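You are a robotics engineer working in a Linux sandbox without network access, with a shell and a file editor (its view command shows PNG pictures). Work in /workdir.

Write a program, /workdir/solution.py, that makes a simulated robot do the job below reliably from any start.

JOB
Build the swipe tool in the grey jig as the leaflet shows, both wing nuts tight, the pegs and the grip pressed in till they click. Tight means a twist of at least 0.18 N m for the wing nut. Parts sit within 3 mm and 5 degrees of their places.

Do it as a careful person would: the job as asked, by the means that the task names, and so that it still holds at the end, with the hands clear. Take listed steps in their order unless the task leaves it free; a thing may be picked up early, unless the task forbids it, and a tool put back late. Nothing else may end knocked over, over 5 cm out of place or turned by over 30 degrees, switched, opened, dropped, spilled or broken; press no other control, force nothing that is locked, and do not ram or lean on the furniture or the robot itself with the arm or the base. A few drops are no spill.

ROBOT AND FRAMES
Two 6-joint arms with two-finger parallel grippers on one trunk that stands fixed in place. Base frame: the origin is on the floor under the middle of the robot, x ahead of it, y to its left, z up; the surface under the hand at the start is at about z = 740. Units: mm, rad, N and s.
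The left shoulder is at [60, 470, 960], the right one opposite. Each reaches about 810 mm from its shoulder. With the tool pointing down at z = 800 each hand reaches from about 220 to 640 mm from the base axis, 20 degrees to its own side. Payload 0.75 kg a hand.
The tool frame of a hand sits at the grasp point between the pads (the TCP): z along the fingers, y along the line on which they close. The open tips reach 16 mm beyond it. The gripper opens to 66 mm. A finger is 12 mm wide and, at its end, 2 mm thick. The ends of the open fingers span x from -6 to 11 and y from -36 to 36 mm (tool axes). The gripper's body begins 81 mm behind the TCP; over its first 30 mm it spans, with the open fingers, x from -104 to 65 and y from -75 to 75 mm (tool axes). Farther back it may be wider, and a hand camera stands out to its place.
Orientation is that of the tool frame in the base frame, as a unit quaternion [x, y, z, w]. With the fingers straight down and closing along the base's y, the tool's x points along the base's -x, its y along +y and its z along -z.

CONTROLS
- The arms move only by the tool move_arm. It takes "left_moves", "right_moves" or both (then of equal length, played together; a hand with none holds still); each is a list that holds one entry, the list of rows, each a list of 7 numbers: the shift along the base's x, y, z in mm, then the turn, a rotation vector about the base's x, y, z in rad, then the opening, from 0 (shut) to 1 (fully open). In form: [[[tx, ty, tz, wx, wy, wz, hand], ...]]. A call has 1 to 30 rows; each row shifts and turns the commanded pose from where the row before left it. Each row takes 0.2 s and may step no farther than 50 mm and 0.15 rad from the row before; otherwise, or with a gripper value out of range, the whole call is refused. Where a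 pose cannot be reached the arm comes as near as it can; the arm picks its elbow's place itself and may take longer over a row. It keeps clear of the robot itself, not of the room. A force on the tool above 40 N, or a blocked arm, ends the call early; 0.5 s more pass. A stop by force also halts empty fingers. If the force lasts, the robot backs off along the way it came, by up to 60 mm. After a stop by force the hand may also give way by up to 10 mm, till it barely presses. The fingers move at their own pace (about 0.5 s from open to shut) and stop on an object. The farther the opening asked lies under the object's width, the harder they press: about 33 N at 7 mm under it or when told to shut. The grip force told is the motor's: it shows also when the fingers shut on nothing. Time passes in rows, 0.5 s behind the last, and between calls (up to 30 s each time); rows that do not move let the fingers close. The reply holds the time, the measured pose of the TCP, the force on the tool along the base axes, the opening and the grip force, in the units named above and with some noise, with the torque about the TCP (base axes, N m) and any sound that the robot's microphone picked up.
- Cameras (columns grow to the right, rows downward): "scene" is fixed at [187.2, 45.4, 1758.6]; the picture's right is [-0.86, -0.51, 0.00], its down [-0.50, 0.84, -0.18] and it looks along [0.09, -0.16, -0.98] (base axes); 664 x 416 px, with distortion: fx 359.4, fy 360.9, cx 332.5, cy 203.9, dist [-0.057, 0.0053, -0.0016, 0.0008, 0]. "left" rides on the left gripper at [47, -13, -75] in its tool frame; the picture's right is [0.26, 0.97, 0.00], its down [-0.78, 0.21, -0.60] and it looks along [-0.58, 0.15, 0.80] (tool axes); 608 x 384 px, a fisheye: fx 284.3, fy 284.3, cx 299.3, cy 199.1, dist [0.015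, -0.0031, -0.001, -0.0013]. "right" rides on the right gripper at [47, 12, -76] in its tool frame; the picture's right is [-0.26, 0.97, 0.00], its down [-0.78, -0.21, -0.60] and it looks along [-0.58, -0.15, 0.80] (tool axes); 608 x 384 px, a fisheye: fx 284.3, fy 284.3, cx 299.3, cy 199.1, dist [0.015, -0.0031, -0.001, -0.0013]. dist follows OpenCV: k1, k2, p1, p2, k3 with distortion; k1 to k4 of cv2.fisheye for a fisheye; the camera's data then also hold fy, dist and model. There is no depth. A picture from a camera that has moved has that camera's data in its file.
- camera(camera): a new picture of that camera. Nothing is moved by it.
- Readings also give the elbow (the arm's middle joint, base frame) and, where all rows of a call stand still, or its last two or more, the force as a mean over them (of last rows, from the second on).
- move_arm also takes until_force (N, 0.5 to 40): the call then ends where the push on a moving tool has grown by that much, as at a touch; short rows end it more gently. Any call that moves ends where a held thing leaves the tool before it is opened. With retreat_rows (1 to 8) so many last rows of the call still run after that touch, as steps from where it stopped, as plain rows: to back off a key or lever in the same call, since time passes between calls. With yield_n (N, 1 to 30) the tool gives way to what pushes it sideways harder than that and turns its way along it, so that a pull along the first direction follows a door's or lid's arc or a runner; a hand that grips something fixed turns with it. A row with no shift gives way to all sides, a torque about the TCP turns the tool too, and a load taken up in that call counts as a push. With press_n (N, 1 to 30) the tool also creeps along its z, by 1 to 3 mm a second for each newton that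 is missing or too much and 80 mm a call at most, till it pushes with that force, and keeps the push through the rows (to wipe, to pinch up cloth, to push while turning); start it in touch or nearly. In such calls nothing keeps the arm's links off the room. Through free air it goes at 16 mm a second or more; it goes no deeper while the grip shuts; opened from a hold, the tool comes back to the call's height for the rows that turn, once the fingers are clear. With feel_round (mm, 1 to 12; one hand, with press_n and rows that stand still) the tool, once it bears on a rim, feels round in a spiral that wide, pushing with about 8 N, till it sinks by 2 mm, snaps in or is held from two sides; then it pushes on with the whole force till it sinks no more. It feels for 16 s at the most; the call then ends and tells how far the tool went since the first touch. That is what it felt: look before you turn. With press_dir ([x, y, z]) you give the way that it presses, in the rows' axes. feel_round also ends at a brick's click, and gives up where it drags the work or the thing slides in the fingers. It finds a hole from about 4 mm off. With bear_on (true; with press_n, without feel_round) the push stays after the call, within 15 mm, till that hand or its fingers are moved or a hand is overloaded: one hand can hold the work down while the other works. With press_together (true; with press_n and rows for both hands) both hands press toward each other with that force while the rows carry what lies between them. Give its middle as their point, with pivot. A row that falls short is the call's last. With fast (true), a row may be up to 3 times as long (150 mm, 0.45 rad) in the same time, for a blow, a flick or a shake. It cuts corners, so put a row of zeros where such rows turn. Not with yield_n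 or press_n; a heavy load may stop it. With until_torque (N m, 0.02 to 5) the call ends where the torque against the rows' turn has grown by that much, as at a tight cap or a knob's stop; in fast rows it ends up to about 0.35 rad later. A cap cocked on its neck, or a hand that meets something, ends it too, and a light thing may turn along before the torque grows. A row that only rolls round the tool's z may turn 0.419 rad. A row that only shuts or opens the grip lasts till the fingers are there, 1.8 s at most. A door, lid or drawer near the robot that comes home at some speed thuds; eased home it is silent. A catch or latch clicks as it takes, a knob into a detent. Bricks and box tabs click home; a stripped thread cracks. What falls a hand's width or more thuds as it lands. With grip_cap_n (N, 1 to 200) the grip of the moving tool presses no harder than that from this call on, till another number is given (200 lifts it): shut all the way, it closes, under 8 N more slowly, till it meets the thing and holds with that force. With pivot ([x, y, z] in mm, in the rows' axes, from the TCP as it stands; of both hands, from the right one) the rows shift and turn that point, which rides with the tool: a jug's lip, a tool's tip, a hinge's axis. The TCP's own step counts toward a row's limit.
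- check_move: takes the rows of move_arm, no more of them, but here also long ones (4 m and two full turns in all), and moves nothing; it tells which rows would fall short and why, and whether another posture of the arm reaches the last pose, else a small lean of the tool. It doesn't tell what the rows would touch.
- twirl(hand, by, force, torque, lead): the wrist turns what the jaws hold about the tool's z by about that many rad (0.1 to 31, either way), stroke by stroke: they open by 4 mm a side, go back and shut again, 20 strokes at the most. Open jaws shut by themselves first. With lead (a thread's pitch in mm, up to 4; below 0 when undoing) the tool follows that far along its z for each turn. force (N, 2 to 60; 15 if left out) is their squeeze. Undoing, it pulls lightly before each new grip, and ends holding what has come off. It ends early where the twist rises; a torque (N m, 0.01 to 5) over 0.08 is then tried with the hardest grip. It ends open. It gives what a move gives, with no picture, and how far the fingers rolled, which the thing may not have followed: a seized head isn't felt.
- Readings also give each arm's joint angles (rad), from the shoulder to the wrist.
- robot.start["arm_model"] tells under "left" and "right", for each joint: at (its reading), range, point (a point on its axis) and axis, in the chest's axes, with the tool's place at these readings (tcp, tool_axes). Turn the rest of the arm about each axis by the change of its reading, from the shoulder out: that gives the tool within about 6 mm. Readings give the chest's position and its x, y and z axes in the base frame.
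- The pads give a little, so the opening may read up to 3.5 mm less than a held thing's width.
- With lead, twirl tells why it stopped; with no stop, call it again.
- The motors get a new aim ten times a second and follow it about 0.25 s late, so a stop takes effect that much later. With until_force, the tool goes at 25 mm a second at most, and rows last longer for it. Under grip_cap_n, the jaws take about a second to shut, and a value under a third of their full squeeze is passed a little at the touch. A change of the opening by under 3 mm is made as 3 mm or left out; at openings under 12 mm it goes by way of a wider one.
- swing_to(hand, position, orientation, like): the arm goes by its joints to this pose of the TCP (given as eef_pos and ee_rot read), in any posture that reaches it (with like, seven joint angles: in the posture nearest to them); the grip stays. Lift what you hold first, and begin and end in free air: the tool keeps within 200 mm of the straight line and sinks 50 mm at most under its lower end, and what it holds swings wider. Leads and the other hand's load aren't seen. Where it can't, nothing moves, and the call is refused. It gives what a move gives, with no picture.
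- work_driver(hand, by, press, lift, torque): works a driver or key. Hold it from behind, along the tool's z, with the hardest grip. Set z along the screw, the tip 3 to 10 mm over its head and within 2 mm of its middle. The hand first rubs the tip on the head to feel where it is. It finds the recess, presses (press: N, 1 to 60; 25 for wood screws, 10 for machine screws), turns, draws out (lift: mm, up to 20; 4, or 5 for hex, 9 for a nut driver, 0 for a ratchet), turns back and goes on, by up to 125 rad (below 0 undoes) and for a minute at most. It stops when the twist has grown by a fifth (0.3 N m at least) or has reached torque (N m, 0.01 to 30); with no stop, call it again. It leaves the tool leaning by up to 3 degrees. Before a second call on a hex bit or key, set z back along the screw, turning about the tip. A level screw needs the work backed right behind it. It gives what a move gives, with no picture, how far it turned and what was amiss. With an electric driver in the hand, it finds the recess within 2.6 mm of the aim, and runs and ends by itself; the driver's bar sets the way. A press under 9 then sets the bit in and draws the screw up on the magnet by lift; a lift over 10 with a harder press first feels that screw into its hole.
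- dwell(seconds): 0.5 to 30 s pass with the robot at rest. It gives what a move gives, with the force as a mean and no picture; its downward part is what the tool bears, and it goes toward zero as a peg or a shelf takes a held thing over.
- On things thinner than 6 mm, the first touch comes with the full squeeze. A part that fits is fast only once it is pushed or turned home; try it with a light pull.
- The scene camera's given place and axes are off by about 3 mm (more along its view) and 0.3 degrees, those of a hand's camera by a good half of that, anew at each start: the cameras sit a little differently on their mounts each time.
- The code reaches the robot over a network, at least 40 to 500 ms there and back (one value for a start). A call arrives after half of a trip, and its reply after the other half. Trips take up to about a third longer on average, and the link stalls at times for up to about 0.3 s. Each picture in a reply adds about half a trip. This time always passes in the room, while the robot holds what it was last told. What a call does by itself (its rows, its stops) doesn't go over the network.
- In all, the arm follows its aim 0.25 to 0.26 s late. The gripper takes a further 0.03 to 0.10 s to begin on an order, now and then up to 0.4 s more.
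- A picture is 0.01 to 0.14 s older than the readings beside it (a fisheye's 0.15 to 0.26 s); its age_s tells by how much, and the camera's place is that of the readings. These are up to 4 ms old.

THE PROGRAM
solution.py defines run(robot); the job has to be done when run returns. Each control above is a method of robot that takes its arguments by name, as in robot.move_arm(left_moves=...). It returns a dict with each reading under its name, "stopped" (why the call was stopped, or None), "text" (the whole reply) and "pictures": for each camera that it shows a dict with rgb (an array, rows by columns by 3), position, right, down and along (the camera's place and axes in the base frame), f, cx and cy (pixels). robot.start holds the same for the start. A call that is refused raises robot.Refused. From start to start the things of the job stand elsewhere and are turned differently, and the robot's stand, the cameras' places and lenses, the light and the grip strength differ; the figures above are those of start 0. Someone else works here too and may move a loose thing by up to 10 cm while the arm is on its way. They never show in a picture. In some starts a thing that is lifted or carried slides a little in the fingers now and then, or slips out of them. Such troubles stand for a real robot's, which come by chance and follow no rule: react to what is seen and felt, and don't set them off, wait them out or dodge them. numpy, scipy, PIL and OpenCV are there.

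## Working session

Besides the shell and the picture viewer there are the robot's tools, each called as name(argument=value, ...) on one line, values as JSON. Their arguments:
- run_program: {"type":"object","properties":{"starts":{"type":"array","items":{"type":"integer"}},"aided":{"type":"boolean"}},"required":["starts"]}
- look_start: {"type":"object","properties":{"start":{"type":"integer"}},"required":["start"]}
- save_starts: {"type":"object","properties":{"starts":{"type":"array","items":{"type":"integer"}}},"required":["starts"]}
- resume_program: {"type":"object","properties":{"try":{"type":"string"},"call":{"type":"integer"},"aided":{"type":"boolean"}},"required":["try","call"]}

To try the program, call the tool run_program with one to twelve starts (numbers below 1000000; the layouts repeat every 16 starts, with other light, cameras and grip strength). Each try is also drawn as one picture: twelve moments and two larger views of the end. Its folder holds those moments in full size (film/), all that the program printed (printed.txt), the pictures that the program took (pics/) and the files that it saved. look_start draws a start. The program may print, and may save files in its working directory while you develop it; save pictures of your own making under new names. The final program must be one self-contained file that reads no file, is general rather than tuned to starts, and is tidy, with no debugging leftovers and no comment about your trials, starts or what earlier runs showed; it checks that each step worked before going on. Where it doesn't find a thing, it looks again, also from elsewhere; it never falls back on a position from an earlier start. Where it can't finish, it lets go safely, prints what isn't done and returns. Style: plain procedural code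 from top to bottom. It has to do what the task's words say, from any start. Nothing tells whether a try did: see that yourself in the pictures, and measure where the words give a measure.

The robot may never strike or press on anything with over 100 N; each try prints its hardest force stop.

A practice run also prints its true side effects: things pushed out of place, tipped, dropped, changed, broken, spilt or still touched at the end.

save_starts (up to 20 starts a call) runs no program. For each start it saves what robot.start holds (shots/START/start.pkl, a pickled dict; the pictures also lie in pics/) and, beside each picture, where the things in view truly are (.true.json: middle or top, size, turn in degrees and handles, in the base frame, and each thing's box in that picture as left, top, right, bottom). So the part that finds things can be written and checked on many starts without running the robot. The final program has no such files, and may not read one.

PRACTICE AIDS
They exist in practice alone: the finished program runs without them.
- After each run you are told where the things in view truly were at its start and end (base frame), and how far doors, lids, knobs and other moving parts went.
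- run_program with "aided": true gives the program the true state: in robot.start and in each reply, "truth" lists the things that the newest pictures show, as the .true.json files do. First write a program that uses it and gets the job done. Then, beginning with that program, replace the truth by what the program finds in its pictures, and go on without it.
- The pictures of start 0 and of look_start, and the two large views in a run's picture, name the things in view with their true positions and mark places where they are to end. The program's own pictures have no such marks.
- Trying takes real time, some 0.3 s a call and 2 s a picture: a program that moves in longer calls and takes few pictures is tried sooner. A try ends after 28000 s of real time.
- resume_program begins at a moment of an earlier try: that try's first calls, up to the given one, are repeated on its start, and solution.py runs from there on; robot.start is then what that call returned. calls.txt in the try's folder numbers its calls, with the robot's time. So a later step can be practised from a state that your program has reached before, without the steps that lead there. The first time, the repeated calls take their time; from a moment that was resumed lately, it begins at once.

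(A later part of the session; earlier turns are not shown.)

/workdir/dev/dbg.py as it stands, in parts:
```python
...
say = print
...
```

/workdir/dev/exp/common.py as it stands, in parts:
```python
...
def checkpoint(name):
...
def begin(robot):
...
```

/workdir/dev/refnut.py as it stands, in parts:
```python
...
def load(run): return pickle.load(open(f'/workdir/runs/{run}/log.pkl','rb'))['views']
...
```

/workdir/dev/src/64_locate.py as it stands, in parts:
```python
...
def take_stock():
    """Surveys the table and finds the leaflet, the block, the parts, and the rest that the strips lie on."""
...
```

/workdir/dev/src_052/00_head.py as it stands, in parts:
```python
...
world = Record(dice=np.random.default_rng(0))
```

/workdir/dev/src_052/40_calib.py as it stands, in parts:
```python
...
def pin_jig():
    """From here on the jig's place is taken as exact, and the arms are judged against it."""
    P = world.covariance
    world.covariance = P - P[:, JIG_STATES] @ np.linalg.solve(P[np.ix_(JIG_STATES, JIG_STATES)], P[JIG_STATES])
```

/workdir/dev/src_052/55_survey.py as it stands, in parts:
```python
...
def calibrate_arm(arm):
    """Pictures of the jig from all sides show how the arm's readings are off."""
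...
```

```bash
cd /workdir/dev; ls exp; cat build.py; cat exp/full.py; cat exp/common.py; cat exp/behind.py; cat lib.py; cat /tmp/t9.py
```

```text
behind.py
common.py
drops.py
e10.py
e11.py
e12.py
e13.py
e14.py
e15.py
e16.py
e17.py
e18.py
e19.py
e20.py
e21.py
e22.py
e23.py
e24.py
e25.py
e26.py
e27.py
e5.py
e7.py
e8.py
e9.py
full.py
probe.py
probe2.py
roll.py
snaps.py
strips.py
tilt.py
touch.py
import sys,glob,os,re
def resume():
    if len(sys.argv)<4: return 'RESUME = None'
    import zlib,base64
    if sys.argv[2].endswith('.pkl'): return 'RESUME = %r, %s'%(base64.b64encode(zlib.compress(open(sys.argv[2],'rb').read())).decode(),sys.argv[3])
    folder=sorted(glob.glob('/workdir/runs/'+sys.argv[2]+'*'),key=len)[0]
    call=int(re.findall(r'== checkpoint %s call (\d+)'%sys.argv[3],open(folder+'/debug.txt').read())[-1])
    print('resume',os.path.basename(folder),'call',call)
    return 'RESUME = %r, %d'%(base64.b64encode(zlib.compress(open(folder+'/cp_%s.pkl'%sys.argv[3],'rb').read())).decode(),call)
def source(exp=None,final=False,upto='99'):
    d=os.path.dirname(os.path.abspath(__file__))
    parts=[open(f).read().strip('\n') for f in sorted(glob.glob(d+'/src/*.py')) if os.path.basename(f)[:2]<=upto]
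    if not final: parts.insert(2,open(d+'/dbg.py').read())
    if exp: parts.append(resume());parts.append(open(d+'/exp/common.py').read());parts.append(open(d+'/exp/'+exp+'.py').read())
    s='\n\n\n'.join(parts)+'\n'
    if final: s=''.join(l for l in s.splitlines(True) if '# DBG' not in l)
    return s
if __name__=='__main__':
    a=sys.argv[1] if len(sys.argv)>1 else None
    s=source(None,True) if a=='final' else source(a)
    compile(s,'solution.py','exec');open('/workdir/solution.py','w').write(s);print(len(s.splitlines()),'lines')
@guarded
def run(robot):
    begin(robot)
    try:
        if not RESUME:
            world.tag = 'cal'
            for arm in world.arms: calibrate_arm(arm)
            pin_jig(); world.tag = 'survey'; take_stock(); checkpoint('stock')
        if not any(p.seat for p in world.parts): persist(clear_the_way)
        for k, seat in enumerate(SEATS):
            if not any(p.seat is seat for p in world.parts):
                persist(fill, seat); checkpoint(f's{k}')
        for seat in SEATS[-3:-1]: persist(fill, seat)
        say('built', world.reply['time_s'], 'calls', world.robot.calls, 'views', len(VIEWS), 'cpu', round(time.process_time()))
    except (Failed, robot.Refused) as trouble:
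        say('GIVEN UP', world.tag, trouble)
    recover()
    for arm in world.arms: park(arm)
class Counted:
    def __init__(self, robot, calls=0): self.r, self.calls, self.Refused, self.start = robot, calls, robot.Refused, robot.start; self.seen = {(t['name'], tuple(t.get('centre', ()))): t for t in robot.start.get('truth', [])}
    def __getattr__(self, name):
        def call(**k):
            self.calls += 1
            reply = getattr(self.r, name)(**k)
            for t in reply.get('truth', []): self.seen[t['name'], tuple(t.get('centre', ()))] = t
            if 'truth' in reply: self.truth = reply['truth']
            return reply
        return call
def checkpoint(name):
    robot = world.robot; d = {k: v for k, v in vars(world).items() if k not in ('robot', 'reply', 'views', 'layers')}
    class P(pickle.Pickler):
        def persistent_id(self, o):
            if o is Record: return 'Record'
            if any(o is s for s in SEATS): return 'SEATS[%d]' % SEATS.index(o)
            if isinstance(o, Record) and (hasattr(o, 'solids') or hasattr(o, 'twins')):
                for k, v in globals().items():
                    if v is o and k.isupper(): return k
    with open(f'cp_{name}.pkl', 'wb') as f: P(f).dump(d)
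    print(f'== checkpoint {name} call {robot.calls} t={world.reply["time_s"]} cpu={time.process_time():.0f}')
def restore(blob):
    import io
    class U(pickle.Unpickler):
        def persistent_load(self, k): return eval(k)
    vars(world).update(U(io.BytesIO(blob)).load())
def begin(robot):
    world.robot, world.jig_found, world.parts, world.furniture = Counted(robot), False, [], []; world.views = []
    debug_to_file()
    if RESUME:
        restore(zlib.decompress(base64.b64decode(RESUME[0]))); world.robot.calls = RESUME[1]; world.reply = robot.start
        return world.arms
    start_calibration()
    world.arms = [make_arm(n, i, robot.start) for i, n in enumerate(('left', 'right'))]
    return world.arms
def guarded(f):
    import traceback
    def run(robot):
        try: f(robot)
        except Exception: say(traceback.format_exc())
        finally: dump()
    return run
KINDS={'swipe sheet': SHEET_KIND, 'rubber strip': RUBBER_KIND, 'clamp bar': BAR_KIND, 'wing nut': NUT_KIND, 'guide peg': PEG_KIND, 'teal grip': GRIP_KIND}
real_insert, DROPPED = insert, set()
def insert(arm, seat):
    if seat.name in DROPPED: return real_insert(arm, seat)
    DROPPED.add(seat.name)
    part, goal = arm.held, inv(paddle_pose()) @ best_place(arm, paddle_pose() @ seat.goals)
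    T = paddle_pose() @ raised(goal, seat.entry + 20 - seat.release) @ inv(part.in_hand)
    back = np.array([LUCK.uniform(-10, 5) if seat.kind is SHEET_KIND else LUCK.uniform(8, 16), LUCK.uniform(-20, 20), 0])
    travel(arm, shift(*back) @ T)
    print('DROP', seat.name, vec(back))
    arm.opening = arm.width + 12; send(arm, [arm.command] * 3)
    set_fingers(arm, 0, rows=5)
    raise Failed('test drop')
@guarded
def run(robot):
    global LUCK
    LUCK = np.random.default_rng(int(abs(robot.start['left_eef_pos'][0]) * 10))
    begin(robot)
    try:
        if not RESUME:
            world.tag = 'cal'
            for arm in world.arms: calibrate_arm(arm)
            pin_jig(); world.tag = 'survey'; take_stock(); checkpoint('stock')
            persist(clear_the_way)
        for k, seat in enumerate(SEATS[:3]):
            persist(fill, seat); checkpoint(f's{k}')
        say('end', world.reply['time_s'], 'calls', world.robot.calls, 'views', len(VIEWS), 'cpu', round(time.process_time()))
    except (Failed, robot.Refused) as trouble:
        say('GIVEN UP', world.tag, trouble)
    recover()
    for arm in world.arms: park(arm)
import sys,os;sys.path.insert(0,'/workdir/dev')
import build
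_s=build.source(); open('/tmp/sol_dev.py','w').write(_s)
exec(compile(_s,'/tmp/sol_dev.py','exec'))
import sys,glob,time
exec(open('/workdir/dev/lib.py').read()); exec(open('/workdir/dev/exp/common.py').read())
for run,cp,kind in [('161','s0',SHEET_KIND),('163','s0',SHEET_KIND),('170','s0',SHEET_KIND),('170','s2',BAR_KIND)]:
    restore(open(f'/workdir/runs/050_start{run}/cp_{cp}.pkl','rb').read())
    part=[p for p in world.parts if p.kind is kind][0]
    if kind is BAR_KIND: world.parts=[p for p in world.parts if p.kind is not SHEET_KIND]
    for dx in (0,50):
        world.state[48]+=dx
        for t in world.parts+world.furniture: t.pose=shift(dx,0,0)@t.pose
        t=time.time(); m=plan_draw(part)
        leaf=[apply(inv(jig_pose())@f.pose,[(0,-150,0),(0,150,0)])[:,0] for f in world.furniture if f.shape is LEAFLET]
        print(run,kind.name,dx,spot(part),'leaflet',leaf,round(m.cost,1),*( (m.arm.name,vec(m.draw,0),round(angle(m.grasp[:3,2],-Z))) if m.cost<100 else ()),round(time.time()-t,1))
```

```bash
cd /workdir; ls runs | tail -22; ls runs/053_start2006; cat runs/053_start2006/printed.txt; ls shots/2006 shots/2006/pics; python3 -c "
import json,glob
for f in glob.glob('shots/2006/pics/*scene*.true.json'):
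    for t in json.load(open(f)) if isinstance(json.load(open(f)),list) else json.load(open(f)).items(): print(str(t)[:300])
"
```

```text
049_start152
049_start157
049_start158
049_start159
050_start160
050_start161
050_start163
050_start170
051_start177
051_start179
051_start180
051_start186
052_start2002
052_start2005
052_start2008
052_start2011
052_start2014
053_start2000
053_start2003
053_start2004
053_start2006
053_start2009
calls.txt
film
film.png
pics
printed.txt
solution.py
Trying again: a peg is nowhere to be seen.
Trying again: a peg is nowhere to be seen.
Trying again: a peg is nowhere to be seen.
Trying again: a peg is nowhere to be seen.
Trying again: a peg is nowhere to be seen.
Trying again: a peg is nowhere to be seen.
Trying again: a peg is nowhere to be seen.
Trying again: a peg is nowhere to be seen.
Trying again: a peg is nowhere to be seen.
Trying again: a peg is nowhere to be seen.
Trying again: a peg is nowhere to be seen.
Trying again: a peg is nowhere to be seen.
Given up: a peg is nowhere to be seen. Not done: second peg, grip.
shots/2006:
pics
start.pkl

shots/2006/pics:
000_left.json
000_left.png
000_left.true.json
000_right.json
000_right.png
000_right.true.json
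000_scene.json
000_scene.png
000_scene.true.json
('time_s', 0.0)
('things', [{'name': 'swipe sheet', 'centre': [484.0, 358.0, 761.0], 'size': [130.0, 56.0, 2.0], 'yaw': 7.0, 'tilt': 0, 'foot_top_z': [760.0, 762.0], 'box': [282, 157, 344, 181]}, {'name': 'rubber strip', 'centre': [491.0, 298.0, 761.0], 'size': [130.0, 20.0, 3.0], 'yaw': 7.0, 'tilt': 0, 'foot_top_z
```

```bash
cd /workdir; python3 - <<'E'
import json,glob,numpy as np,cv2
t=json.load(open('shots/2006/pics/000_scene.true.json'))
for x in t['things']: print({k:v for k,v in x.items() if k in('name','centre','top','size','yaw','tilt')})
fs=sorted(glob.glob('runs/053_start2006/pics/*.json'),key=lambda f:int(f.split('/')[-1].split('_')[0]))
print(json.load(open(fs[5])))
P=np.array([564,-151,747.])
out=[]
for f in fs[:200]:
    c=json.load(open(f))
    if 'scene' in f: continue
    d=P-np.array(c['position']); x,y,z=d@c['right'],d@c['down'],d@c['along']
    if z<=0: continue
    th=np.arctan2(np.hypot(x,y),z); r=th*c['f']/np.hypot(x,y); u,v=c['cx']+x*r,c['cy']+y*r
    if 40<u<568 and 40<v<344 and np.linalg.norm(d)<300:
        im=cv2.imread(f.replace('.json','.png')); crop=cv2.resize(im[int(v)-40:int(v)+40,int(u)-40:int(u)+40],None,fx=3,fy=3,interpolation=cv2.INTER_CUBIC)
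        cv2.putText(crop,f.split('/')[-1][:5]+' %d'%np.linalg.norm(d),(3,14),0,0.5,(0,0,255)); out.append(crop)
print(len(out)); out=out[:20]+[out[0]*0]*(20-len(out))
cv2.imwrite('/tmp/m.png',np.vstack([np.hstack(out[i:i+5]) for i in range(0,20,5)]))
E
head -5 runs/053_start2006/calls.txt | cut -c1-400
```

```text
{'name': 'swipe sheet', 'centre': [484.0, 358.0, 761.0], 'size': [130.0, 56.0, 2.0], 'yaw': 7.0, 'tilt': 0}
{'name': 'rubber strip', 'centre': [491.0, 298.0, 761.0], 'size': [130.0, 20.0, 3.0], 'yaw': 7.0, 'tilt': 0}
{'name': 'clamp bar', 'centre': [497.0, 246.0, 763.0], 'size': [130.0, 22.0, 6.0], 'yaw': 7.0, 'tilt': 0}
{'name': 'wing nut', 'centre': [321.0, 210.0, 747.0], 'size': [32.0, 14.0, 18.0], 'yaw': -87.0, 'tilt': 90}
{'name': 'wing nut', 'centre': [535.0, -83.0, 747.0], 'size': [32.0, 14.0, 18.0], 'yaw': 131.0, 'tilt': 90}
{'name': 'guide peg', 'centre': [293.0, -92.0, 747.0], 'size': [14.0, 14.0, 32.0], 'yaw': 81.0, 'tilt': 90}
{'name': 'guide peg', 'centre': [564.0, -151.0, 747.0], 'size': [14.0, 14.0, 32.0], 'yaw': 79.0, 'tilt': 90}
{'name': 'teal grip', 'centre': [271.0, 2.0, 751.0], 'size': [26.0, 96.0, 22.0], 'yaw': -176.0, 'tilt': 0}
{'name': 'strip rest', 'centre': [490.0, 308.0, 750.0], 'size': [164.0, 120.0, 20.0], 'yaw': -83.0, 'tilt': 0}
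{'name': 'parts block', 'centre': [433.0, -138.0, 750.0], 'size': [124.0, 180.0, 21.0], 'yaw': -88.0, 'tilt': 0}
{'name': 'swipe paddle', 'centre': [427.0, 75.0, 768.0], 'size': [190.0, 165.0, 33.0], 'yaw': -90.0, 'tilt': 0}
{'position': [419.7, 205.2, 905.8], 'right': [0.9478, 0.3084, -0.0813], 'down': [0.2154, -0.4309, 0.8763], 'along': [0.2351, -0.848, -0.4748], 'f': 284.3, 'cx': 299.3, 'cy': 199.1, 'fy': 284.3, 'dist': [0.015, -0.0031, -0.001, -0.0013], 'model': 'fisheye', 'age_s': 0.217}
46
1 5.2 s move_arm
2 7.8 s move_arm
3 7.9 s camera
4 10.2 s move_arm
5 10.3 s camera
```

View /tmp/m.png

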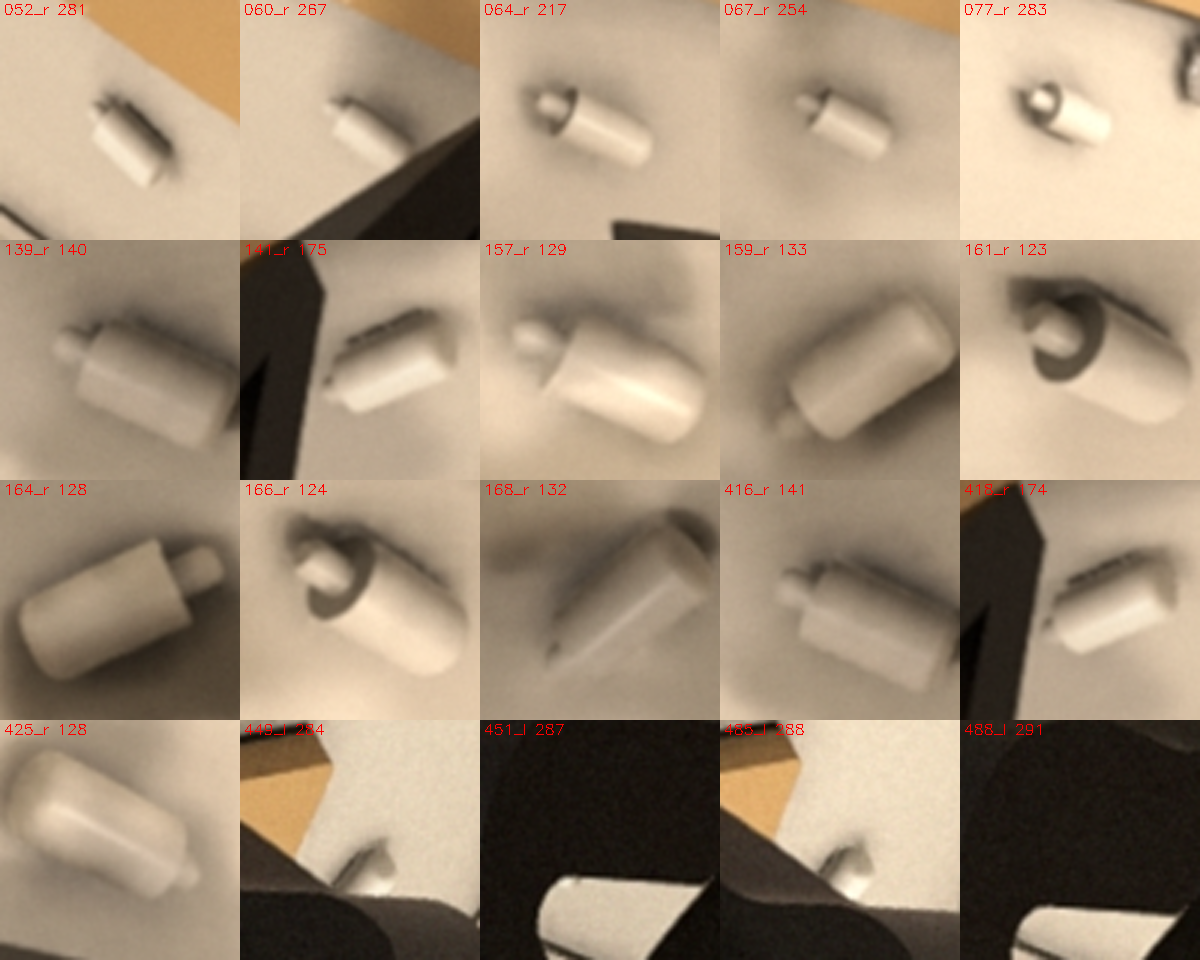

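```bash
cd /workdir/dev; cat dbg.py; cat > exp/stock.py <<'E'
@guarded
def run(robot):
    begin(robot)
    world.tag = 'cal'
    for arm in world.arms: calibrate_arm(arm)
    pin_jig(); world.tag = 'survey'; take_stock(); checkpoint('stock')
    say([(p.kind.name, round(p.belief, 2)) for p in world.parts])
E
python3 build.py stock; cat src/30_cam.py
```

```text
import pickle, time, json, base64, zlib
np.set_printoptions(precision=2, suppress=True, linewidth=200)
TRACE, VIEWS = [], []
say = print
vars(world).update(jig_found=False, parts=[], furniture=[], views=[], misses=[], blanks=[], heard="")
def debug_to_file():
    global print
    f = open('debug.txt', 'w')
    print = lambda *a: say(*a, file=f, flush=True)
def trace(arm, rows, reply):
    TRACE.append(dict(arm=arm.name, rows=rows, command=arm.command.copy(), aim=arm.aim.copy(), way=arm.way.copy(), droop=np.zeros(6), play=arm.play.copy(),
                      reading=arm.reading.copy(), tool=tool(arm), reply={k: v for k, v in reply.items() if k != 'pictures'}))
def keep(view):
    d = {k: v for k, v in vars(view).items() if k not in ('arm', 'rgb', 'covers', 'fields')}
    d.update(name=view.arm.name, jpg=cv2.imencode('.png', view.rgb.astype(np.uint8))[1], paddle=paddle_pose(), call=len(TRACE), tag=getattr(world, 'tag', ''))
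    view.index = len(VIEWS)
    VIEWS.append(d)
def dump():
    st = dict(state=world.state, covariance=world.covariance, arms=[{k: v for k, v in vars(a).items() if k != 'held'} for a in world.arms], things=getattr(world, 'things', None), jig=jig_pose())
    pickle.dump(dict(trace=TRACE, views=VIEWS, **st), open('log.pkl', 'wb'))
def load_view(d):
    v = Record(**d); v.rgb = cv2.imdecode(d['jpg'], 1); v.covers = []; v.fields = {}
    if hasattr(v, 'focal'): v.lens = np.r_[v.focal, v.centre, v.lens[:4][::-1]].tolist()
    return v
def canvas(view, s=2):
    return cv2.resize(view.rgb[..., ::-1].clip(0, 255).astype(np.uint8), None, fx=s, fy=s, interpolation=cv2.INTER_CUBIC)
def dots(im, uv, s=2, col=(0, 255, 0), r=10):
    for p in (uv + .5) * s - .5:
        if np.abs(p).max() < 9000: cv2.circle(im, (int(round(p[0] * 16)), int(round(p[1] * 16))), r, col, -1, cv2.LINE_AA, 4)
    return im
def overlay(view, items, s=2, im=None):
    im = canvas(view, s) if im is None else im
    for k, (shape, T) in enumerate(items):
        dots(im, edge_geometry(view, T, visible_edges(view, shape, T))[0], s, [(0, 255, 0), (255, 0, 255), (255, 255, 0), (0, 0, 255)][k % 4])
    return im
def crop(im, view, point, s, half):
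    c = ((pixels(view, np.array(point, float)) + .5) * s).astype(int)
    return cv2.getRectSubPix(im, (2 * half, 2 * half), (float(c[0]) - .5, float(c[1]) - .5))
def tile(ims, cols):
    ims = list(ims)
    while len(ims) % cols: ims.append(ims[0] * 0)
    return np.vstack([np.hstack(ims[k:k + cols]) for k in range(0, len(ims), cols)])
SHAPES = lambda: {'swipe sheet': SHEET, 'rubber strip': RUBBER, 'clamp bar': BAR, 'wing nut': NUT, 'guide peg': PEG, 'teal grip': GRIP}
def truth_map(things, J):
    c = ([t['centre'] for t in things if t['name'] == 'swipe paddle'] + [J[:3, 3] - (67.5, 0, 0)])[0]
    return J @ shift(-(round((c[0] + 67.5 - 445.5) / 50) * 50 + 445.5), -(round((c[1] - 25) / 50) * 50 + 25), -761)
def truth_pose(t, M):
    T, n, tilt = M @ pose(turn(Z, t['yaw']), t['centre']), t['name'], t.get('tilt', 0)
    if n == 'swipe sheet': return T @ spin(Z, 90) @ shift(-16, 0, -1)
    if n == 'rubber strip': return T @ spin(Z, 90) @ shift(0, 0, -1.5)
    if n == 'clamp bar': return T @ spin(Z, 90) @ shift(0, 0, -3)
    if n == 'wing nut': return T @ spin(X, tilt) @ spin(Z, 90) @ shift(0, 0, -9)
    if n == 'guide peg': return T @ spin(Y, tilt) @ shift(0, 0, -8)
    if n == 'teal grip': return T @ spin(Z, 90) @ shift(0, 0, -3)
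    return T
TRUE_NAME = {'sheet': 'swipe sheet', 'rubber strip': 'rubber strip', 'clamp bar': 'clamp bar', 'wing nut': 'wing nut', 'peg': 'guide peg', 'grip': 'teal grip'}
DEG = np.array([1, 1, 1, 57.3, 57.3, 57.3])
def vec(v, n=1): return '[' + ' '.join(f'{x:.{n}f}' for x in v) + ']'
def true_of(part, T=None):
    things = [t for t in getattr(world.robot, 'truth', []) if t['name'] == TRUE_NAME[part.kind.name]]
    if not things: return ''
    if getattr(world, 'things', None) is None: world.things = list(world.robot.seen.values())
    m = apply(where(part) if T is None else T, (0, 0, 8) if part.kind is PEG_KIND else (0, 0, 3) if part.kind is GRIP_KIND else part.kind.middle); M = truth_map(world.things, jig_pose())
    t = min(things, key=lambda t: np.linalg.norm(apply(M, t['centre']) - m))
    return f"true{vec(apply(M, t['centre']) - m, 0)} tilt {t.get('tilt')}"
def stamp(): return f"#{world.robot.calls} v{len(VIEWS) - 1}"
def mark(part, view, T): VIEWS[view.index].setdefault('fits', []).append((TRUE_NAME[part.kind.name], T))
def spot(part): return vec(apply(inv(paddle_pose()), middle(part)), 0)
def report_locate(part, best, views):
    for v in views: mark(part, v, best.pose)
    print(stamp(), 'locate', part.kind.name, part.seen_by.name[0], spot(part), 'n', len(views), f'belief {best.belief:.2f} ({best.match:.2f} {best.merit:.1f} {best.share:.2f}) moved', vec(apply(best.pose, part.kind.middle) - middle(part), 0), f'tilt {angle(plain(part.kind, best.pose)[:3, 2], Z):.0f}', true_of(part, best.pose))
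def report_state(part, seat):
    world.tag = seat.name
    print(stamp(), '==', seat.name, spot(part), 'engaged' if engaged(part, seat) else 'loose', f'h {height(part, seat):.1f}' if engaged(part, seat) else '', 'fast' * bool(part.fast))
def report_plan(part, m):
    lean = lambda T: round(angle((T @ m.grasp)[:3, 2], -Z))
    print(stamp(), 'plan', m.arm.name[0], f'cost {m.cost:.1f}', 'loose' * m.loose, f'lean {lean(part.pose)}>{lean(m.place)}', 'at', vec(apply(m.grasp, PAD), 0), 'final' if m.final else 'stage ' + vec(apply(inv(paddle_pose()) @ m.place, part.kind.middle), 0))
def report_hover(part, view, f):
    mark(part, view, f.pose)
    print(stamp(), f'  hover share {f.share:.2f} match {f.match:.2f}', 'MOVED' * bool(f.shifted), vec(gap(f.pose, part.pose) * DEG), true_of(part, f.pose))
def report_hand(part, view, f):
    mark(part, view, f.pose)
    print(stamp(), f'  hand {f.share:.2f} {f.match:.2f} {f.merit:.1f}', 'SLID' * bool(f.shifted), vec(gap(inv(view.tool) @ f.pose, part.grasped) * DEG), 'cal' * bool(view.calibrated), true_of(part, f.pose))
def report_over(arm, seat, nudge, error):
    part = arm.held; r = inv(paddle_pose()) @ where(part)
    print(stamp(), f'  over {nudge} err {error:.1f}', vec(r[:3, 3] - (*seat.place[:2, 3], 0)), f'tilt {angle(r[:3, 2], Z):.1f} yaw {wrap(bearing(r[:, 0]), 180):.1f} F', vec(world.reply[arm.name + '_wrist_force'], 0), true_of(part))
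STEPS = []
def report_step(arm):
    STEPS.append(vec((inv(paddle_pose()) @ (where(arm.held) if arm.held else tool(arm) @ shift(*FINGERTIP)))[:3, 3]))
def report_felt():
    print('     felt', ''.join(STEPS)); STEPS.clear()
def report_push(arm, force, moved):
    print(f'     push {force}', vec(moved), vec(world.reply[arm.name + '_wrist_force'], 0), world.heard)
def true_paddle():
    for t in getattr(world.robot, 'truth', []):
        if t['name'] == 'swipe paddle': return f"P{t['centre']} {t['yaw']} {t.get('tilt')}"
    return ''
STEER = []
def report_steer(arm, target, roll):
    tq = -np.array(world.reply[arm.name + "_torque"]) @ tool(arm)[:3, 2]
    miss = (apply(tool(arm), FORK_POINT) - target) @ turn(Z, outward(arm, target))
    STEER.append(f'{roll:.0f}:{vec(miss)}{100 * tq:.0f}')
    if tq > 0.17 and 'truth' in world.robot.start and LOOK_LOADED:
        world.robot.camera(camera=arm.name)
        print('       ', f'{tq:.2f}', vec(world.reply[arm.name + '_wrist_force'], 0), vec(miss), arm.width, true_paddle(), [t['yaw'] for t in getattr(world.robot, 'truth', []) if t['name'] == 'wing nut'])
LOOK_LOADED = False
def report_stroke(s, turned, torque, miss):
    worst = np.abs([[float(x) for x in t[t.index('[') + 1:t.index(']')].split()] for t in STEER if not t.startswith('0:')] or [miss]).max(0)
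    print(stamp(), f'  stroke {s.arm.name[0]} lean {angle(s.grasp[:3, 2], -Z):.0f} q2 {s.arm.reading[2]:.2f} idle {s.idle:.0f} span {turned:.0f}/{s.span:.0f} down {sum(t.startswith("0:") for t in STEER)} worst', vec(worst), 'tq', ' '.join(t.split(']')[1] for t in STEER if not t.startswith('0:')))
    print('         ~', ' '.join(STEER)); STEER.clear()
    if PROBE_TORQUE and torque > 0.15:
        arm, out = s.arm, []
        for rows in (1, 1, 1, 3, 3, 6, 6, 12):
            send(arm, [arm.command] * rows); out.append(f"{rows}:{-np.array(world.reply[arm.name + '_torque']) @ tool(arm)[:3, 2]:.2f}/{1000 * (nominal_angles(arm, arm.command) - arm.reading)[5]:.0f}")
        print('      probe', *out)
PROBE_TORQUE = False
def report_nut(part, view, f, turned, before):
    mark(part, view, f.pose); r = inv(paddle_pose()) @ f.pose
    print(f'      nut match {f.match:.2f} z {r[2, 3]:.1f} turned {turned:.0f}{wrap(before - bearing(r[:, 0]) - turned, 180):+.0f}', 'cal' * bool(view.calibrated), true_of(part, f.pose))
2297 lines
# ---------------------------------------------------------------- cameras and edge fitting

def camera_pose(picture):
    U, _, V = np.linalg.svd(np.c_[picture["right"], picture["down"], picture["along"]])
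    return pose(U @ V, picture["position"])


def fisheye(view, x, y, z):
    """Column and row of points given in the camera's frame."""
    fx, fy, cx, cy, k1, k2, k3, k4 = view.lens
    r = np.sqrt(x * x + y * y) + 1e-9
    t = np.arctan2(r, z)
    s = np.minimum(t * t, 2.2)
    scale = t * (1 + s * (k1 + s * (k2 + s * (k3 + s * k4)))) / r
    return cx + fx * scale * x, cy + fy * scale * y


def project(view, points):
    return np.stack(fisheye(view, points[..., 0], points[..., 1], points[..., 2]), -1)


def pixels(view, points):
    return project(view, apply(inv(view.pose), points))


def in_frame(view, uv, border=4):
    (rows, columns, _), (f, _, cx, cy), u, v = view.rgb.shape, view.lens[:4], uv[..., 0], uv[..., 1]
    inside = (u > border) & (v > border) & (u < columns - 1 - border) & (v < rows - 1 - border)
    return inside & ((u - cx) ** 2 + (v - cy) ** 2 < (1.02 * f) ** 2)


def sample(image, uv):
    uv = uv.astype(np.float32)
    return np.float32(cv2.remap(image, uv[..., 0], uv[..., 1], cv2.INTER_CUBIC, borderMode=cv2.BORDER_REPLICATE))


def edge(a, b, out, faces=(Z, Z), sharp=True, step=3.0, radius=0.0, key=(0, 0, 0)):
    """Samples of a straight edge: place, tangent, outward side, both face normals, sharpness, rounding,
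    and the colour in which the inner side outshines the outer (zero if unknown)."""
    a, b = np.array(a, float), np.array(b, float)
    count = max(1, round(np.linalg.norm(b - a) / step))
    points = a + np.outer((np.arange(count) + 0.5) / count, b - a)
    return np.c_[points, np.tile(np.r_[unit(b - a), out, faces[0], faces[1], sharp, radius, key], (count, 1))]


def circle(centre, radius, count=24):
    a = (np.arange(count) + 0.5) * 2 * np.pi / count
    return np.add(centre, radius * np.c_[np.cos(a), np.sin(a), 0 * a])


def hole(centre, radius, key=(0, 0, 0), face=Z):
    rim = circle(centre, radius * 1.02, 16)
    return np.vstack([edge(a, b, unit(centre - (a + b) / 2), (face, face), key=key)
                      for a, b in zip(rim, np.roll(rim, 1, 0))])


def box(x, y, z):
    return np.array([(a, b, c) for a in x for b in y for c in z], float)


def post(x, y, radius, low, high):
    return np.vstack([circle((x, y, low), radius), circle((x, y, high), radius)])


def hull_edges(points, step=1.5, crease=180, radius=0.0, key=(0, 0, 0)):
    """Edge samples of a convex solid; those bent by more than crease degrees show from the front too."""
    hull, found = ConvexHull(points), []
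    for i, corners in enumerate(hull.simplices):
        for k, j in enumerate(hull.neighbors[i]):
            faces = hull.equations[i, :3], hull.equations[j, :3]
            bend = angle(*faces)
            if i < j and bend > 1:
                a, b = points[np.delete(corners, k)]
                found.append(edge(a, b, unit(faces[0] + faces[1]), faces, bend > crease, step, radius, key))
    return np.vstack(found)


def make_shape(solids, edges=None):
    """A rigid shape made of convex solids."""
    planes = [np.unique(ConvexHull(points).equations.round(5), axis=0) for points in solids]
    boxes = [((points.max(0) + points.min(0)) / 2, np.ptp(points, axis=0) / 2) for points in solids]
    return Record(solids=solids, planes=planes, boxes=boxes, edges=edges)


def hidden(points, eye, shape, T, margin):
    """Which points the shape at pose T, grown by the margin, hides from the eye."""
    back = inv(T)
    points, eye = apply(back, points), apply(back, eye)
    result = np.zeros(len(points), bool)
    for planes in shape.planes:
        beyond = planes[:, :3] @ points.T + planes[:, 3:] - margin
        rate = planes[:, :3] @ (eye - points).T
        crossing = -beyond / np.where(rate == 0, 1e-9, rate)
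        result |= (crossing * (rate < 0)).max(0, initial=0) < np.where(rate < 0, 1, crossing).min(0, initial=1)
    return result


def outlining(E, eyes):
    """Which edge samples show as edges from an eye, or several, given in the shape's frame."""
    first, second = [eyes @ faces.T > (E[:, :3] * faces).sum(1) for faces in (E[:, 9:12], E[:, 12:15])]
    return (first != second) | (first & (E[:, 15] > 0))


def visible_edges(view, shape, T):
    eye = view.pose[:3, 3]
    E = shape.edges[outlining(shape.edges, apply(inv(T), eye))]
    points = apply(T, E[:, :3])
    shown = in_frame(view, pixels(view, points)) & ~hidden(points, eye, shape, T, -0.05)
    for other, place, margin in view.covers:
        if other is not shape:
            shown[shown] = ~hidden(points[shown], eye, other, place, margin)
    return E[shown]


def edge_geometry(view, T, E):
    """Pixel, outward image normal and derivative by the shape's own twist for each edge sample."""
    relative = inv(view.pose) @ T
    points = apply(relative, E[:, :3])
    uv = project(view, points)
    D = np.stack([(project(view, points + 0.01 * axis) - uv) / 0.01 for axis in relative[:3, :3].T], -1)
    tangent = unit(np.einsum("nij,nj->ni", D, E[:, 3:6]))
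    normal = np.c_[-tangent[:, 1], tangent[:, 0]]
    slope = np.einsum("ni,nij->nj", normal, D)
    side = np.where((slope * E[:, 6:9]).sum(1) < 0, -1, 1)[:, None]
    uv = uv + normal * side * E[:, 16:17] * np.linalg.norm(slope, axis=1, keepdims=True)
    return uv, normal * side, np.c_[slope, np.cross(E[:, :3], slope)] * side


def find_edges(view, key, uv, normal, spread):
    """Offset and strength of the likeliest image edge along each normal."""
    steps = np.arange(-np.ceil(3 * spread) - 2, np.ceil(3 * spread) + 2.1, 0.5)
    along = normal[:, None, ::-1] * (-0.8, 0.8)
    probe = uv[:, None] + steps[:, None] * normal[:, None]
    colours = sum(sample(view.rgb, probe + k * along) for k in (-1, 0, 1)) / 3
    light = colours ** 2 / (2 * colours.mean((1, 2), keepdims=True) + 20)
    fall, steps = light[:, :-2] - light[:, 2:], steps[1:-1]
    fall = np.where(key.any(1)[:, None], np.einsum("nsc,nc->ns", fall, key), np.sqrt((fall ** 2).mean(2)))
    peaks = np.zeros_like(fall)
    peaks[:, 1:-1] = fall[:, 1:-1] * ((fall[:, 1:-1] >= fall[:, :-2]) & (fall[:, 1:-1] > fall[:, 2:]))
    merit = np.sqrt(peaks.clip(0)) * np.exp(-0.5 * (steps / (1.7 * spread)) ** 2)
    best, each = merit.argmax(1).clip(1, len(steps) - 2), np.arange(len(uv))
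    a, b, c = fall[each, best - 1], fall[each, best], fall[each, best + 1]
    offset = steps[best] + 0.5 * np.clip(0.5 * (a - c) / np.minimum(a - 2 * b + c, -1e-6), -1, 1)
    return offset, np.where(merit.max(1) > 0, b, 0)


def fit(views, shape, guess, covariance, faint=10.0):
    """Fits the shape's edges to the views, held to the guess by its covariance (own-frame twist)."""
    T, stiffness, spread = guess, np.linalg.inv(covariance), None
    result = Record(pose=guess, information=np.zeros((6, 6)), count=0, share=0.0)
    for _ in range(10):
        seen = [(view, visible_edges(view, shape, T)) for view in views]
        seen = [(view, *edge_geometry(view, T, E), E[:, 17:]) for view, E in seen if len(E) > 3]
        if not seen:
            break
        J = np.vstack([item[3] for item in seen])
        if spread is None:
            spread = np.clip(np.sqrt(((J @ covariance) * J).sum(1).mean()), 1.0, 9.0)
        offset, strength = np.hstack([find_edges(view, key, uv, n, spread) for view, uv, n, _, key in seen])
        drift, step = gap(inv(guess) @ T, np.eye(4)), np.zeros(6)
        for _ in range(5):
            miss = offset - J @ step
            weight = np.clip(strength / faint, 0, 1) ** 2 / (1 + (miss / (0.8 * spread)) ** 2) ** 2
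            weighted = J.T * weight / (1.2 * spread) ** 2
            step = np.linalg.solve(weighted @ J + stiffness, weighted @ offset - stiffness @ drift)
        T = T @ small(step)
        good = (abs(offset - J @ step) < 0.9) & (strength > 0.4 * faint)
        result = Record(pose=T, information=weighted @ J, count=good.sum(), share=good.mean())
        if spread <= 0.6:
            break
        spread = max(0.6, 0.68 * spread)
    return result
```

run_program(starts=[2006,2009], aided=true)

```text
start 2006: the program ran to its end; ended at 413 s after 157 calls; force stops 0; side effects: none; picture: runs/055_start2006/film.png
truly, at the start (base frame, mm): swipe sheet middle [484.0, 358.0, 761.0], turned 7.0 degrees; rubber strip middle [491.0, 298.0, 761.0], turned 7.0 degrees; clamp bar middle [497.0, 246.0, 763.0], turned 7.0 degrees; wing nut middle [321.0, 210.0, 747.0], turned -87.0 degrees; wing nut middle [535.0, -83.0, 747.0], turned 131.0 degrees; guide peg middle [293.0, -92.0, 747.0], turned 81.0 degrees; guide peg middle [564.0, -151.0, 747.0], turned 79.0 degrees; teal grip middle [271.0, 2.0, 751.0], turned -176.0 degrees; strip rest middle [490.0, 308.0, 750.0], turned -83.0 degrees; parts block middle [433.0, -138.0, 750.0], turned -88.0 degrees; swipe paddle middle [427.0, 75.0, 768.0], turned -90.0 degrees
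truly, at the end (base frame, mm): swipe sheet middle [484.0, 358.0, 761.0], turned 7.0 degrees; rubber strip middle [491.0, 298.0, 761.0], turned 7.0 degrees; clamp bar middle [497.0, 246.0, 763.0], turned 7.0 degrees; wing nut middle [321.0, 210.0, 747.0], turned -87.0 degrees; wing nut middle [535.0, -83.0, 747.0], turned 131.0 degrees; guide peg middle [293.0, -92.0, 747.0], turned 81.0 degrees; guide peg middle [564.0, -151.0, 747.0], turned 79.0 degrees; teal grip middle [271.0, 2.0, 751.0], turned -176.0 degrees; parts block middle [433.0, -138.0, 750.0], turned -88.0 degrees; swipe paddle middle [427.0, 75.0, 768.0], turned -90.0 degrees; strip rest middle [490.0, 308.0, 750.0], turned -83.0 degrees; leaflet middle [729.0, -6.0, 873.0], turned -85.0 degrees
[('sheet', np.float64(2.48)), ('rubber strip', np.float64(2.82)), ('clamp bar', np.float64(2.49)), ('grip', np.float64(2.49)), ('wing nut', np.float64(1.88)), ('wing nut', np.float64(1.9)), ('peg', np.float64(1.59)), ('peg', np.float64(1.54))]

start 2009: the program ran to its end; ended at 534 s after 197 calls; force stops 0; side effects: none; picture: runs/055_start2009/film.png
truly, at the start (base frame, mm): swipe sheet middle [388.0, 251.0, 761.0], turned 3.0 degrees; rubber strip middle [391.0, 191.0, 761.0], turned 3.0 degrees; clamp bar middle [393.0, 138.0, 763.0], turned 3.0 degrees; wing nut middle [475.0, -157.0, 746.0], turned -177.0 degrees; wing nut middle [396.0, -367.0, 747.0], turned 82.0 degrees; guide peg middle [358.0, -301.0, 747.0], turned -68.0 degrees; guide peg middle [302.0, -217.0, 747.0], turned -67.0 degrees; teal grip middle [647.0, -258.0, 751.0], turned 5.0 degrees; parts block middle [437.0, -228.0, 750.0], turned -94.0 degrees; swipe paddle middle [428.0, -25.0, 768.0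], turned -90.0 degrees; strip rest middle [390.0, 201.0, 750.0], turned -87.0 degrees; leaflet middle [655.0, 94.0, 873.0], turned -85.0 degrees
truly, at the end (base frame, mm): swipe sheet middle [388.0, 251.0, 761.0], turned 3.0 degrees; rubber strip middle [391.0, 191.0, 761.0], turned 3.0 degrees; clamp bar middle [393.0, 138.0, 763.0], turned 3.0 degrees; wing nut middle [475.0, -157.0, 746.0], turned -177.0 degrees; wing nut middle [396.0, -367.0, 747.0], turned 82.0 degrees; guide peg middle [358.0, -301.0, 747.0], turned -68.0 degrees; guide peg middle [302.0, -217.0, 747.0], turned -67.0 degrees; teal grip middle [647.0, -258.0, 751.0], turned 5.0 degrees; strip rest middle [390.0, 201.0, 750.0], turned -87.0 degrees; swipe paddle middle [428.0, -25.0, 768.0], turned -90.0 degrees; leaflet middle [672.0, 94.0, 873.0], turned -88.0 degrees; teal t-shirt middle [454.0, -670.0, 770.0], its own corners (two of the hem, then the upper outer ends) [[376.0, -649.0, 742.0], [442.0, -699.0, 745.0], [441.0, -756.0, 741.0], [399.0, -581.0, 741.0]], the middle of its top edge [552.0, -695.0, 749.0], 17% lying open; parts block middle [437.0, -228.0, 750.0], turned -94.0 degrees
[('sheet', np.float64(2.74)), ('rubber strip', np.float64(3.06)), ('clamp bar', np.float64(2.84)), ('wing nut', np.float64(1.56)), ('wing nut', np.float64(1.58)), ('peg', np.float64(1.78)), ('peg', np.float64(1.38))]
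```

```bash
cd /workdir; cat runs/055_start2006/debug.txt; cat runs/055_start2009/debug.txt; cat dev/show.py; cat dev/src/40_calib.py
```

```text
#91 v42 locate sheet l [-10 283 0] n 3 belief 2.48 (0.36 8.0 0.84) moved [-0 0 -0] tilt 0 true[-1 0 -0] tilt 0
#97 v45 locate rubber strip l [-4 223 0] n 3 belief 2.82 (0.34 7.2 0.90) moved [0 -0 -0] tilt 0 true[-1 0 -0] tilt 0
#103 v48 locate clamp bar l [2 171 2] n 3 belief 2.49 (0.33 8.2 0.84) moved [0 -0 -0] tilt 1 true[-1 1 0] tilt 0
#110 v51 locate grip r [-223 -83 3] n 3 belief 2.49 (0.30 6.0 0.99) moved [-1 10 -9] tilt 3 true[-0 -0 0] tilt 0
#116 v54 locate wing nut r [40 -158 -14] n 3 belief 1.88 (0.23 4.0 0.73) moved [0 0 -0] tilt 91 true[-0 0 -0] tilt 90
#124 v57 locate wing nut l [-176 133 -15] n 3 belief 1.90 (0.23 4.5 0.77) moved [2 2 0] tilt 89 true[-1 -0 1] tilt 90
#130 v60 locate peg l [42 172 -10] n 3 belief 1.04 (0.31 2.0 0.66) moved [-0 -2 0] tilt 158 true[31 -397 -7] tilt 90
#137 v63 locate peg l [42 172 -10] n 6 belief 0.98 (0.31 2.6 0.73) moved [-1 -5 1] tilt 149 true[31 -394 -7] tilt 90
#144 v66 locate peg r [66 -223 -12] n 3 belief 1.32 (0.16 2.6 0.66) moved [3 -1 -1] tilt 90 true[-0 1 -0] tilt 90
#150 v69 locate peg r [66 -223 -12] n 6 belief 1.59 (0.19 4.4 0.68) moved [3 -1 -1] tilt 90 true[-0 1 -0] tilt 90
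#157 v72 locate peg r [-202 -162 -11] n 3 belief 1.54 (0.19 3.0 0.69) moved [0 -2 -3] tilt 91 true[-0 -0 0] tilt 90
== checkpoint stock call 157 t=413.0 cpu=90
#93 v43 locate sheet l [-107 276 0] n 3 belief 2.74 (0.38 8.3 0.88) moved [-0 -0 -0] tilt 1 true[-0 0 -0] tilt 0
#99 v46 locate rubber strip l [-104 216 0] n 3 belief 3.06 (0.37 7.8 0.94) moved [-0 0 0] tilt 0 true[-0 0 -1] tilt 0
#105 v49 locate clamp bar l [-101 163 2] n 3 belief 2.84 (0.34 8.4 0.92) moved [0 0 -0] tilt 0 true[-1 -0 0] tilt 0
#111 v52 locate grip l [-86 165 -0] n 3 belief 0.22 (0.19 2.7 0.25) moved [2 -4 -4] tilt 98 true[240 -396 -6] tilt 0
#117 v55 locate grip l [-86 166 -1] n 3 belief 0.43 (0.11 2.0 0.35) moved [1 -0 1] tilt 136 true[241 -399 -13] tilt 0
#123 v58 locate grip l [-84 162 2] n 3 belief 0.31 (0.12 2.4 0.29) moved [-22 4 1] tilt 178 true[261 -397 -17] tilt 0
#129 v61 locate grip l [99 113 14] n 3 belief 0.27 (0.06 1.2 0.27) moved [-4 10 -5] tilt 58 true[63 -353 -17] tilt 0
#136 v64 locate wing nut r [-20 -132 -15] n 3 belief 1.56 (0.25 4.6 0.66) moved [0 0 -1] tilt 117 true[-0 0 1] tilt 118
#142 v67 locate wing nut r [-99 -343 -15] n 3 belief 1.58 (0.24 4.7 0.67) moved [-0 0 1] tilt 91 true[0 1 -0] tilt 90
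#148 v70 locate peg r [-135 -279 -15] n 3 belief 1.31 (0.25 4.1 0.61) moved [-1 1 1] tilt 93 true[-0 -0 1] tilt 90
#154 v73 locate peg r [-135 -279 -15] n 6 belief 1.78 (0.22 4.8 0.71) moved [-1 0 1] tilt 90 true[0 0 0] tilt 90
#160 v76 locate peg r [-191 -199 -14] n 3 belief 1.22 (0.15 2.3 0.63) moved [-1 4 0] tilt 93 true[-0 -0 0] tilt 90
#166 v79 locate peg r [-191 -199 -14] n 6 belief 1.38 (0.17 3.7 0.71) moved [-1 4 0] tilt 91 true[-0 0 0] tilt 90
#173 v82 locate peg l [-54 217 2] n 3 belief 0.42 (0.11 1.5 0.34) moved [3 6 1] tilt 94 true[-142 -416 -17] tilt 90
#179 v85 locate peg l [-159 160 -5] n 3 belief 0.51 (0.07 1.0 0.40) moved [-1 3 6] tilt 94 true[-29 -358 -16] tilt 90
#185 v88 locate peg l [-161 197 9] n 3 belief 0.66 (0.13 1.8 0.43) moved [8 -3 -1] tilt 69 true[-37 -389 -20] tilt 90
#191 v91 locate peg l [76 274 23] n 3 belief 0.34 (0.09 1.1 0.31) moved [3 2 6] tilt 15 true[-269 -471 -40] tilt 90
#197 v94 locate peg l [-54 237 7] n 3 belief 0.60 (0.10 1.7 0.41) moved [-5 3 2] tilt 85 true[-130 -437 -23] tilt 90
== checkpoint stock call 197 t=533.7 cpu=107
import sys,glob
exec(open('/workdir/dev/lib.py').read())
L=pickle.load(open(sorted(glob.glob('/workdir/runs/'+sys.argv[1]+'*'),key=len)[0]+'/log.pkl','rb'))
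V=L['views']
if len(sys.argv)==2:
    print(' '.join(f"{k}:{v['name'][0]}/{v['tag']}" for k,v in enumerate(V)));sys.exit()
ks=eval('np.r_['+sys.argv[2]+']'); s=float(sys.argv[3]) if len(sys.argv)>3 else 1; half=int(sys.argv[4]) if len(sys.argv)>4 else 0
world.parts=[];ims=[]
for k in ks:
    v=load_view(V[k]); v.covers=finger_covers(v); fits=V[k].get('fits',[])
    im=overlay(v,[(SHAPES()[n],T) for n,T in fits],s)
    if half:
        p=apply(v.paddle,eval(sys.argv[5])) if len(sys.argv)>5 else apply(fits[0][1],(0,0,6)) if fits else apply(v.paddle,(0,0,15))
        im=crop(im,v,p,s,half)
    cv2.putText(im,f"{k} {v.name[0]} {v.tag}",(4,16),0,.55,(0,255,255),1,cv2.LINE_AA); ims.append(im)
cv2.imwrite('/tmp/m.png',tile(ims,max(1,min(len(ims),1850//ims[0].shape[1]))))
# ---------------------------------------------------------------- calibration on the jig

LOCAL_RANGE = 1.0
LOCAL_SPREAD = np.array([0.3, 0.4, 0.5, 0.8, 0.8, 0.8]) * 1e-3
JIG_STATES, PADDLE_STATES = np.arange(48, 52), np.arange(52, 55)


def start_calibration():
    """State: per arm joint offsets, camera mount, local offsets and footing; the jig; the paddle."""
    arm = np.r_[0.03, 0.03, 0.04, 0.06, 0.06, 0.06, [1.5] * 3, [0.004] * 3, LOCAL_SPREAD, 4, 4, 3,
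                0.007, 0.007, 0.001]
    world.state = np.zeros(55)
    world.covariance = np.diag(np.r_[arm, arm, 100, 100, 0.1, 1.0, 0.3, 0.3, 0.003] ** 2)


def jig_pose():
    x, y, z, yaw = world.state[JIG_STATES]
    return pose(rot(yaw * Z), (x, y, z))


def paddle_pose():
    x, y, yaw = world.state[PADDLE_STATES]
    return jig_pose() @ pose(rot(yaw * Z), (x, y, 0))


def lens_in_hand(arm):
    return arm.mount @ small(world.state[arm.states[6:12]])


def aim_view(view):
    """Sets the view's true pose from the calibration; returns its twist per state."""
    arm = view.arm
    nominal, twists = chain(arm, view.reading + offsets(arm, view.reading))
    view.tool, twists = footing(arm) @ nominal, adjoint(footing(arm)) @ twists
    view.pose = view.tool @ lens_in_hand(arm)
    view.covers = covers(view)
    derivative = np.zeros((6, 55))
    derivative[:, arm.states] = np.c_[twists, adjoint(view.pose), twists, adjoint(shift(*arm.shoulder))]
    return derivative


def sighting(view, shape):
    """Expected pose of the jig or paddle, and its own-frame twist per state as the camera sees it."""
    derivative = -aim_view(view)
    T = jig_pose() if shape is JIG else paddle_pose()
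    derivative[:, JIG_STATES] = adjoint(pose(position=jig_pose()[:3, 3]))[:, [0, 1, 2, 5]]
    if shape is PADDLE:
        derivative[:, PADDLE_STATES] = adjoint(T)[:, [0, 1, 5]]
    return T, adjoint(inv(T)) @ derivative


def absorb(view, shape, found):
    """Iterated Kalman update from a fit of the jig or paddle; far-off fits are dropped."""
    seen, before, P = inv(view.pose) @ found.pose, world.state.copy(), world.covariance
    noise = np.linalg.inv(found.information + 1e-6 * np.eye(6)) + np.diag([0.1] * 3 + [5e-4] * 3) ** 2
    for _ in range(3):
        T, H = sighting(view, shape)
        miss = gap(inv(T) @ view.pose @ seen, np.eye(4)) + H @ (world.state - before)
        surprise = np.linalg.inv(H @ P @ H.T + noise)
        world.state = before + P @ H.T @ surprise @ miss
    accepted = miss @ surprise @ miss < 40
    view.log.append((int(found.count), round(float(found.share), 2), round(float(miss @ surprise @ miss), 1)))  # DBG
    if accepted:
        P = P - P @ H.T @ surprise @ H @ P
        world.covariance = (P + P.T) / 2
    else:
        world.state = before
    aim_view(view)
    return accepted


def calibrate(view):
    """Lets the paddle and jig in a view refine the calibration."""
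    arm, P = view.arm, world.covariance
    local = arm.states[12:18]
    fade = np.exp(-(np.linalg.norm(view.reading - arm.last_look) + 0.01) / LOCAL_RANGE)
    world.state[local] *= fade
    P[local] *= fade
    P[:, local] *= fade
    P[local, local] += (1 - fade ** 2) * LOCAL_SPREAD ** 2
    P[PADDLE_STATES, PADDLE_STATES] += np.array([0.03, 0.03, 3e-4]) ** 2
    arm.last_look = view.reading
    for shape in (PADDLE, JIG):
        T, H = sighting(view, shape)
        found = fit([view], shape, T, H @ world.covariance @ H.T + np.diag([0.5] * 3 + [0.003] * 3) ** 2, 20)
        if found.count > 25 and found.share > 0.5:
            absorb(view, shape, found)


def make_view(arm, picture):
    lens = np.r_[picture["f"], picture["fy"], picture["cx"], picture["cy"], picture["dist"]].tolist()
    view = Record(arm=arm, rgb=picture["rgb"], lens=lens, width=arm.width, reading=arm.reading)
    view.log = []  # DBG
    aim_view(view)
    return view


def look(arm):
    view = make_view(arm, world.robot.camera(camera=arm.name)["pictures"][arm.name])
    if arm.oriented:
        calibrate(view)
    view.calibrated = any(entry[2] < 40 for entry in view.log)  # DBG
    keep(view)  # DBG
    return view


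def unsettle_paddle():
    """Work on the paddle may have moved it in the jig."""
    world.covariance[PADDLE_STATES, PADDLE_STATES] += np.array([0.8, 0.2, 0.002]) ** 2


def pin_jig():
    """From here on the jig's place is taken as exact, and the arms are judged against it."""
    P = world.covariance
    world.covariance = P - P[:, JIG_STATES] @ np.linalg.solve(P[np.ix_(JIG_STATES, JIG_STATES)], P[JIG_STATES])
```

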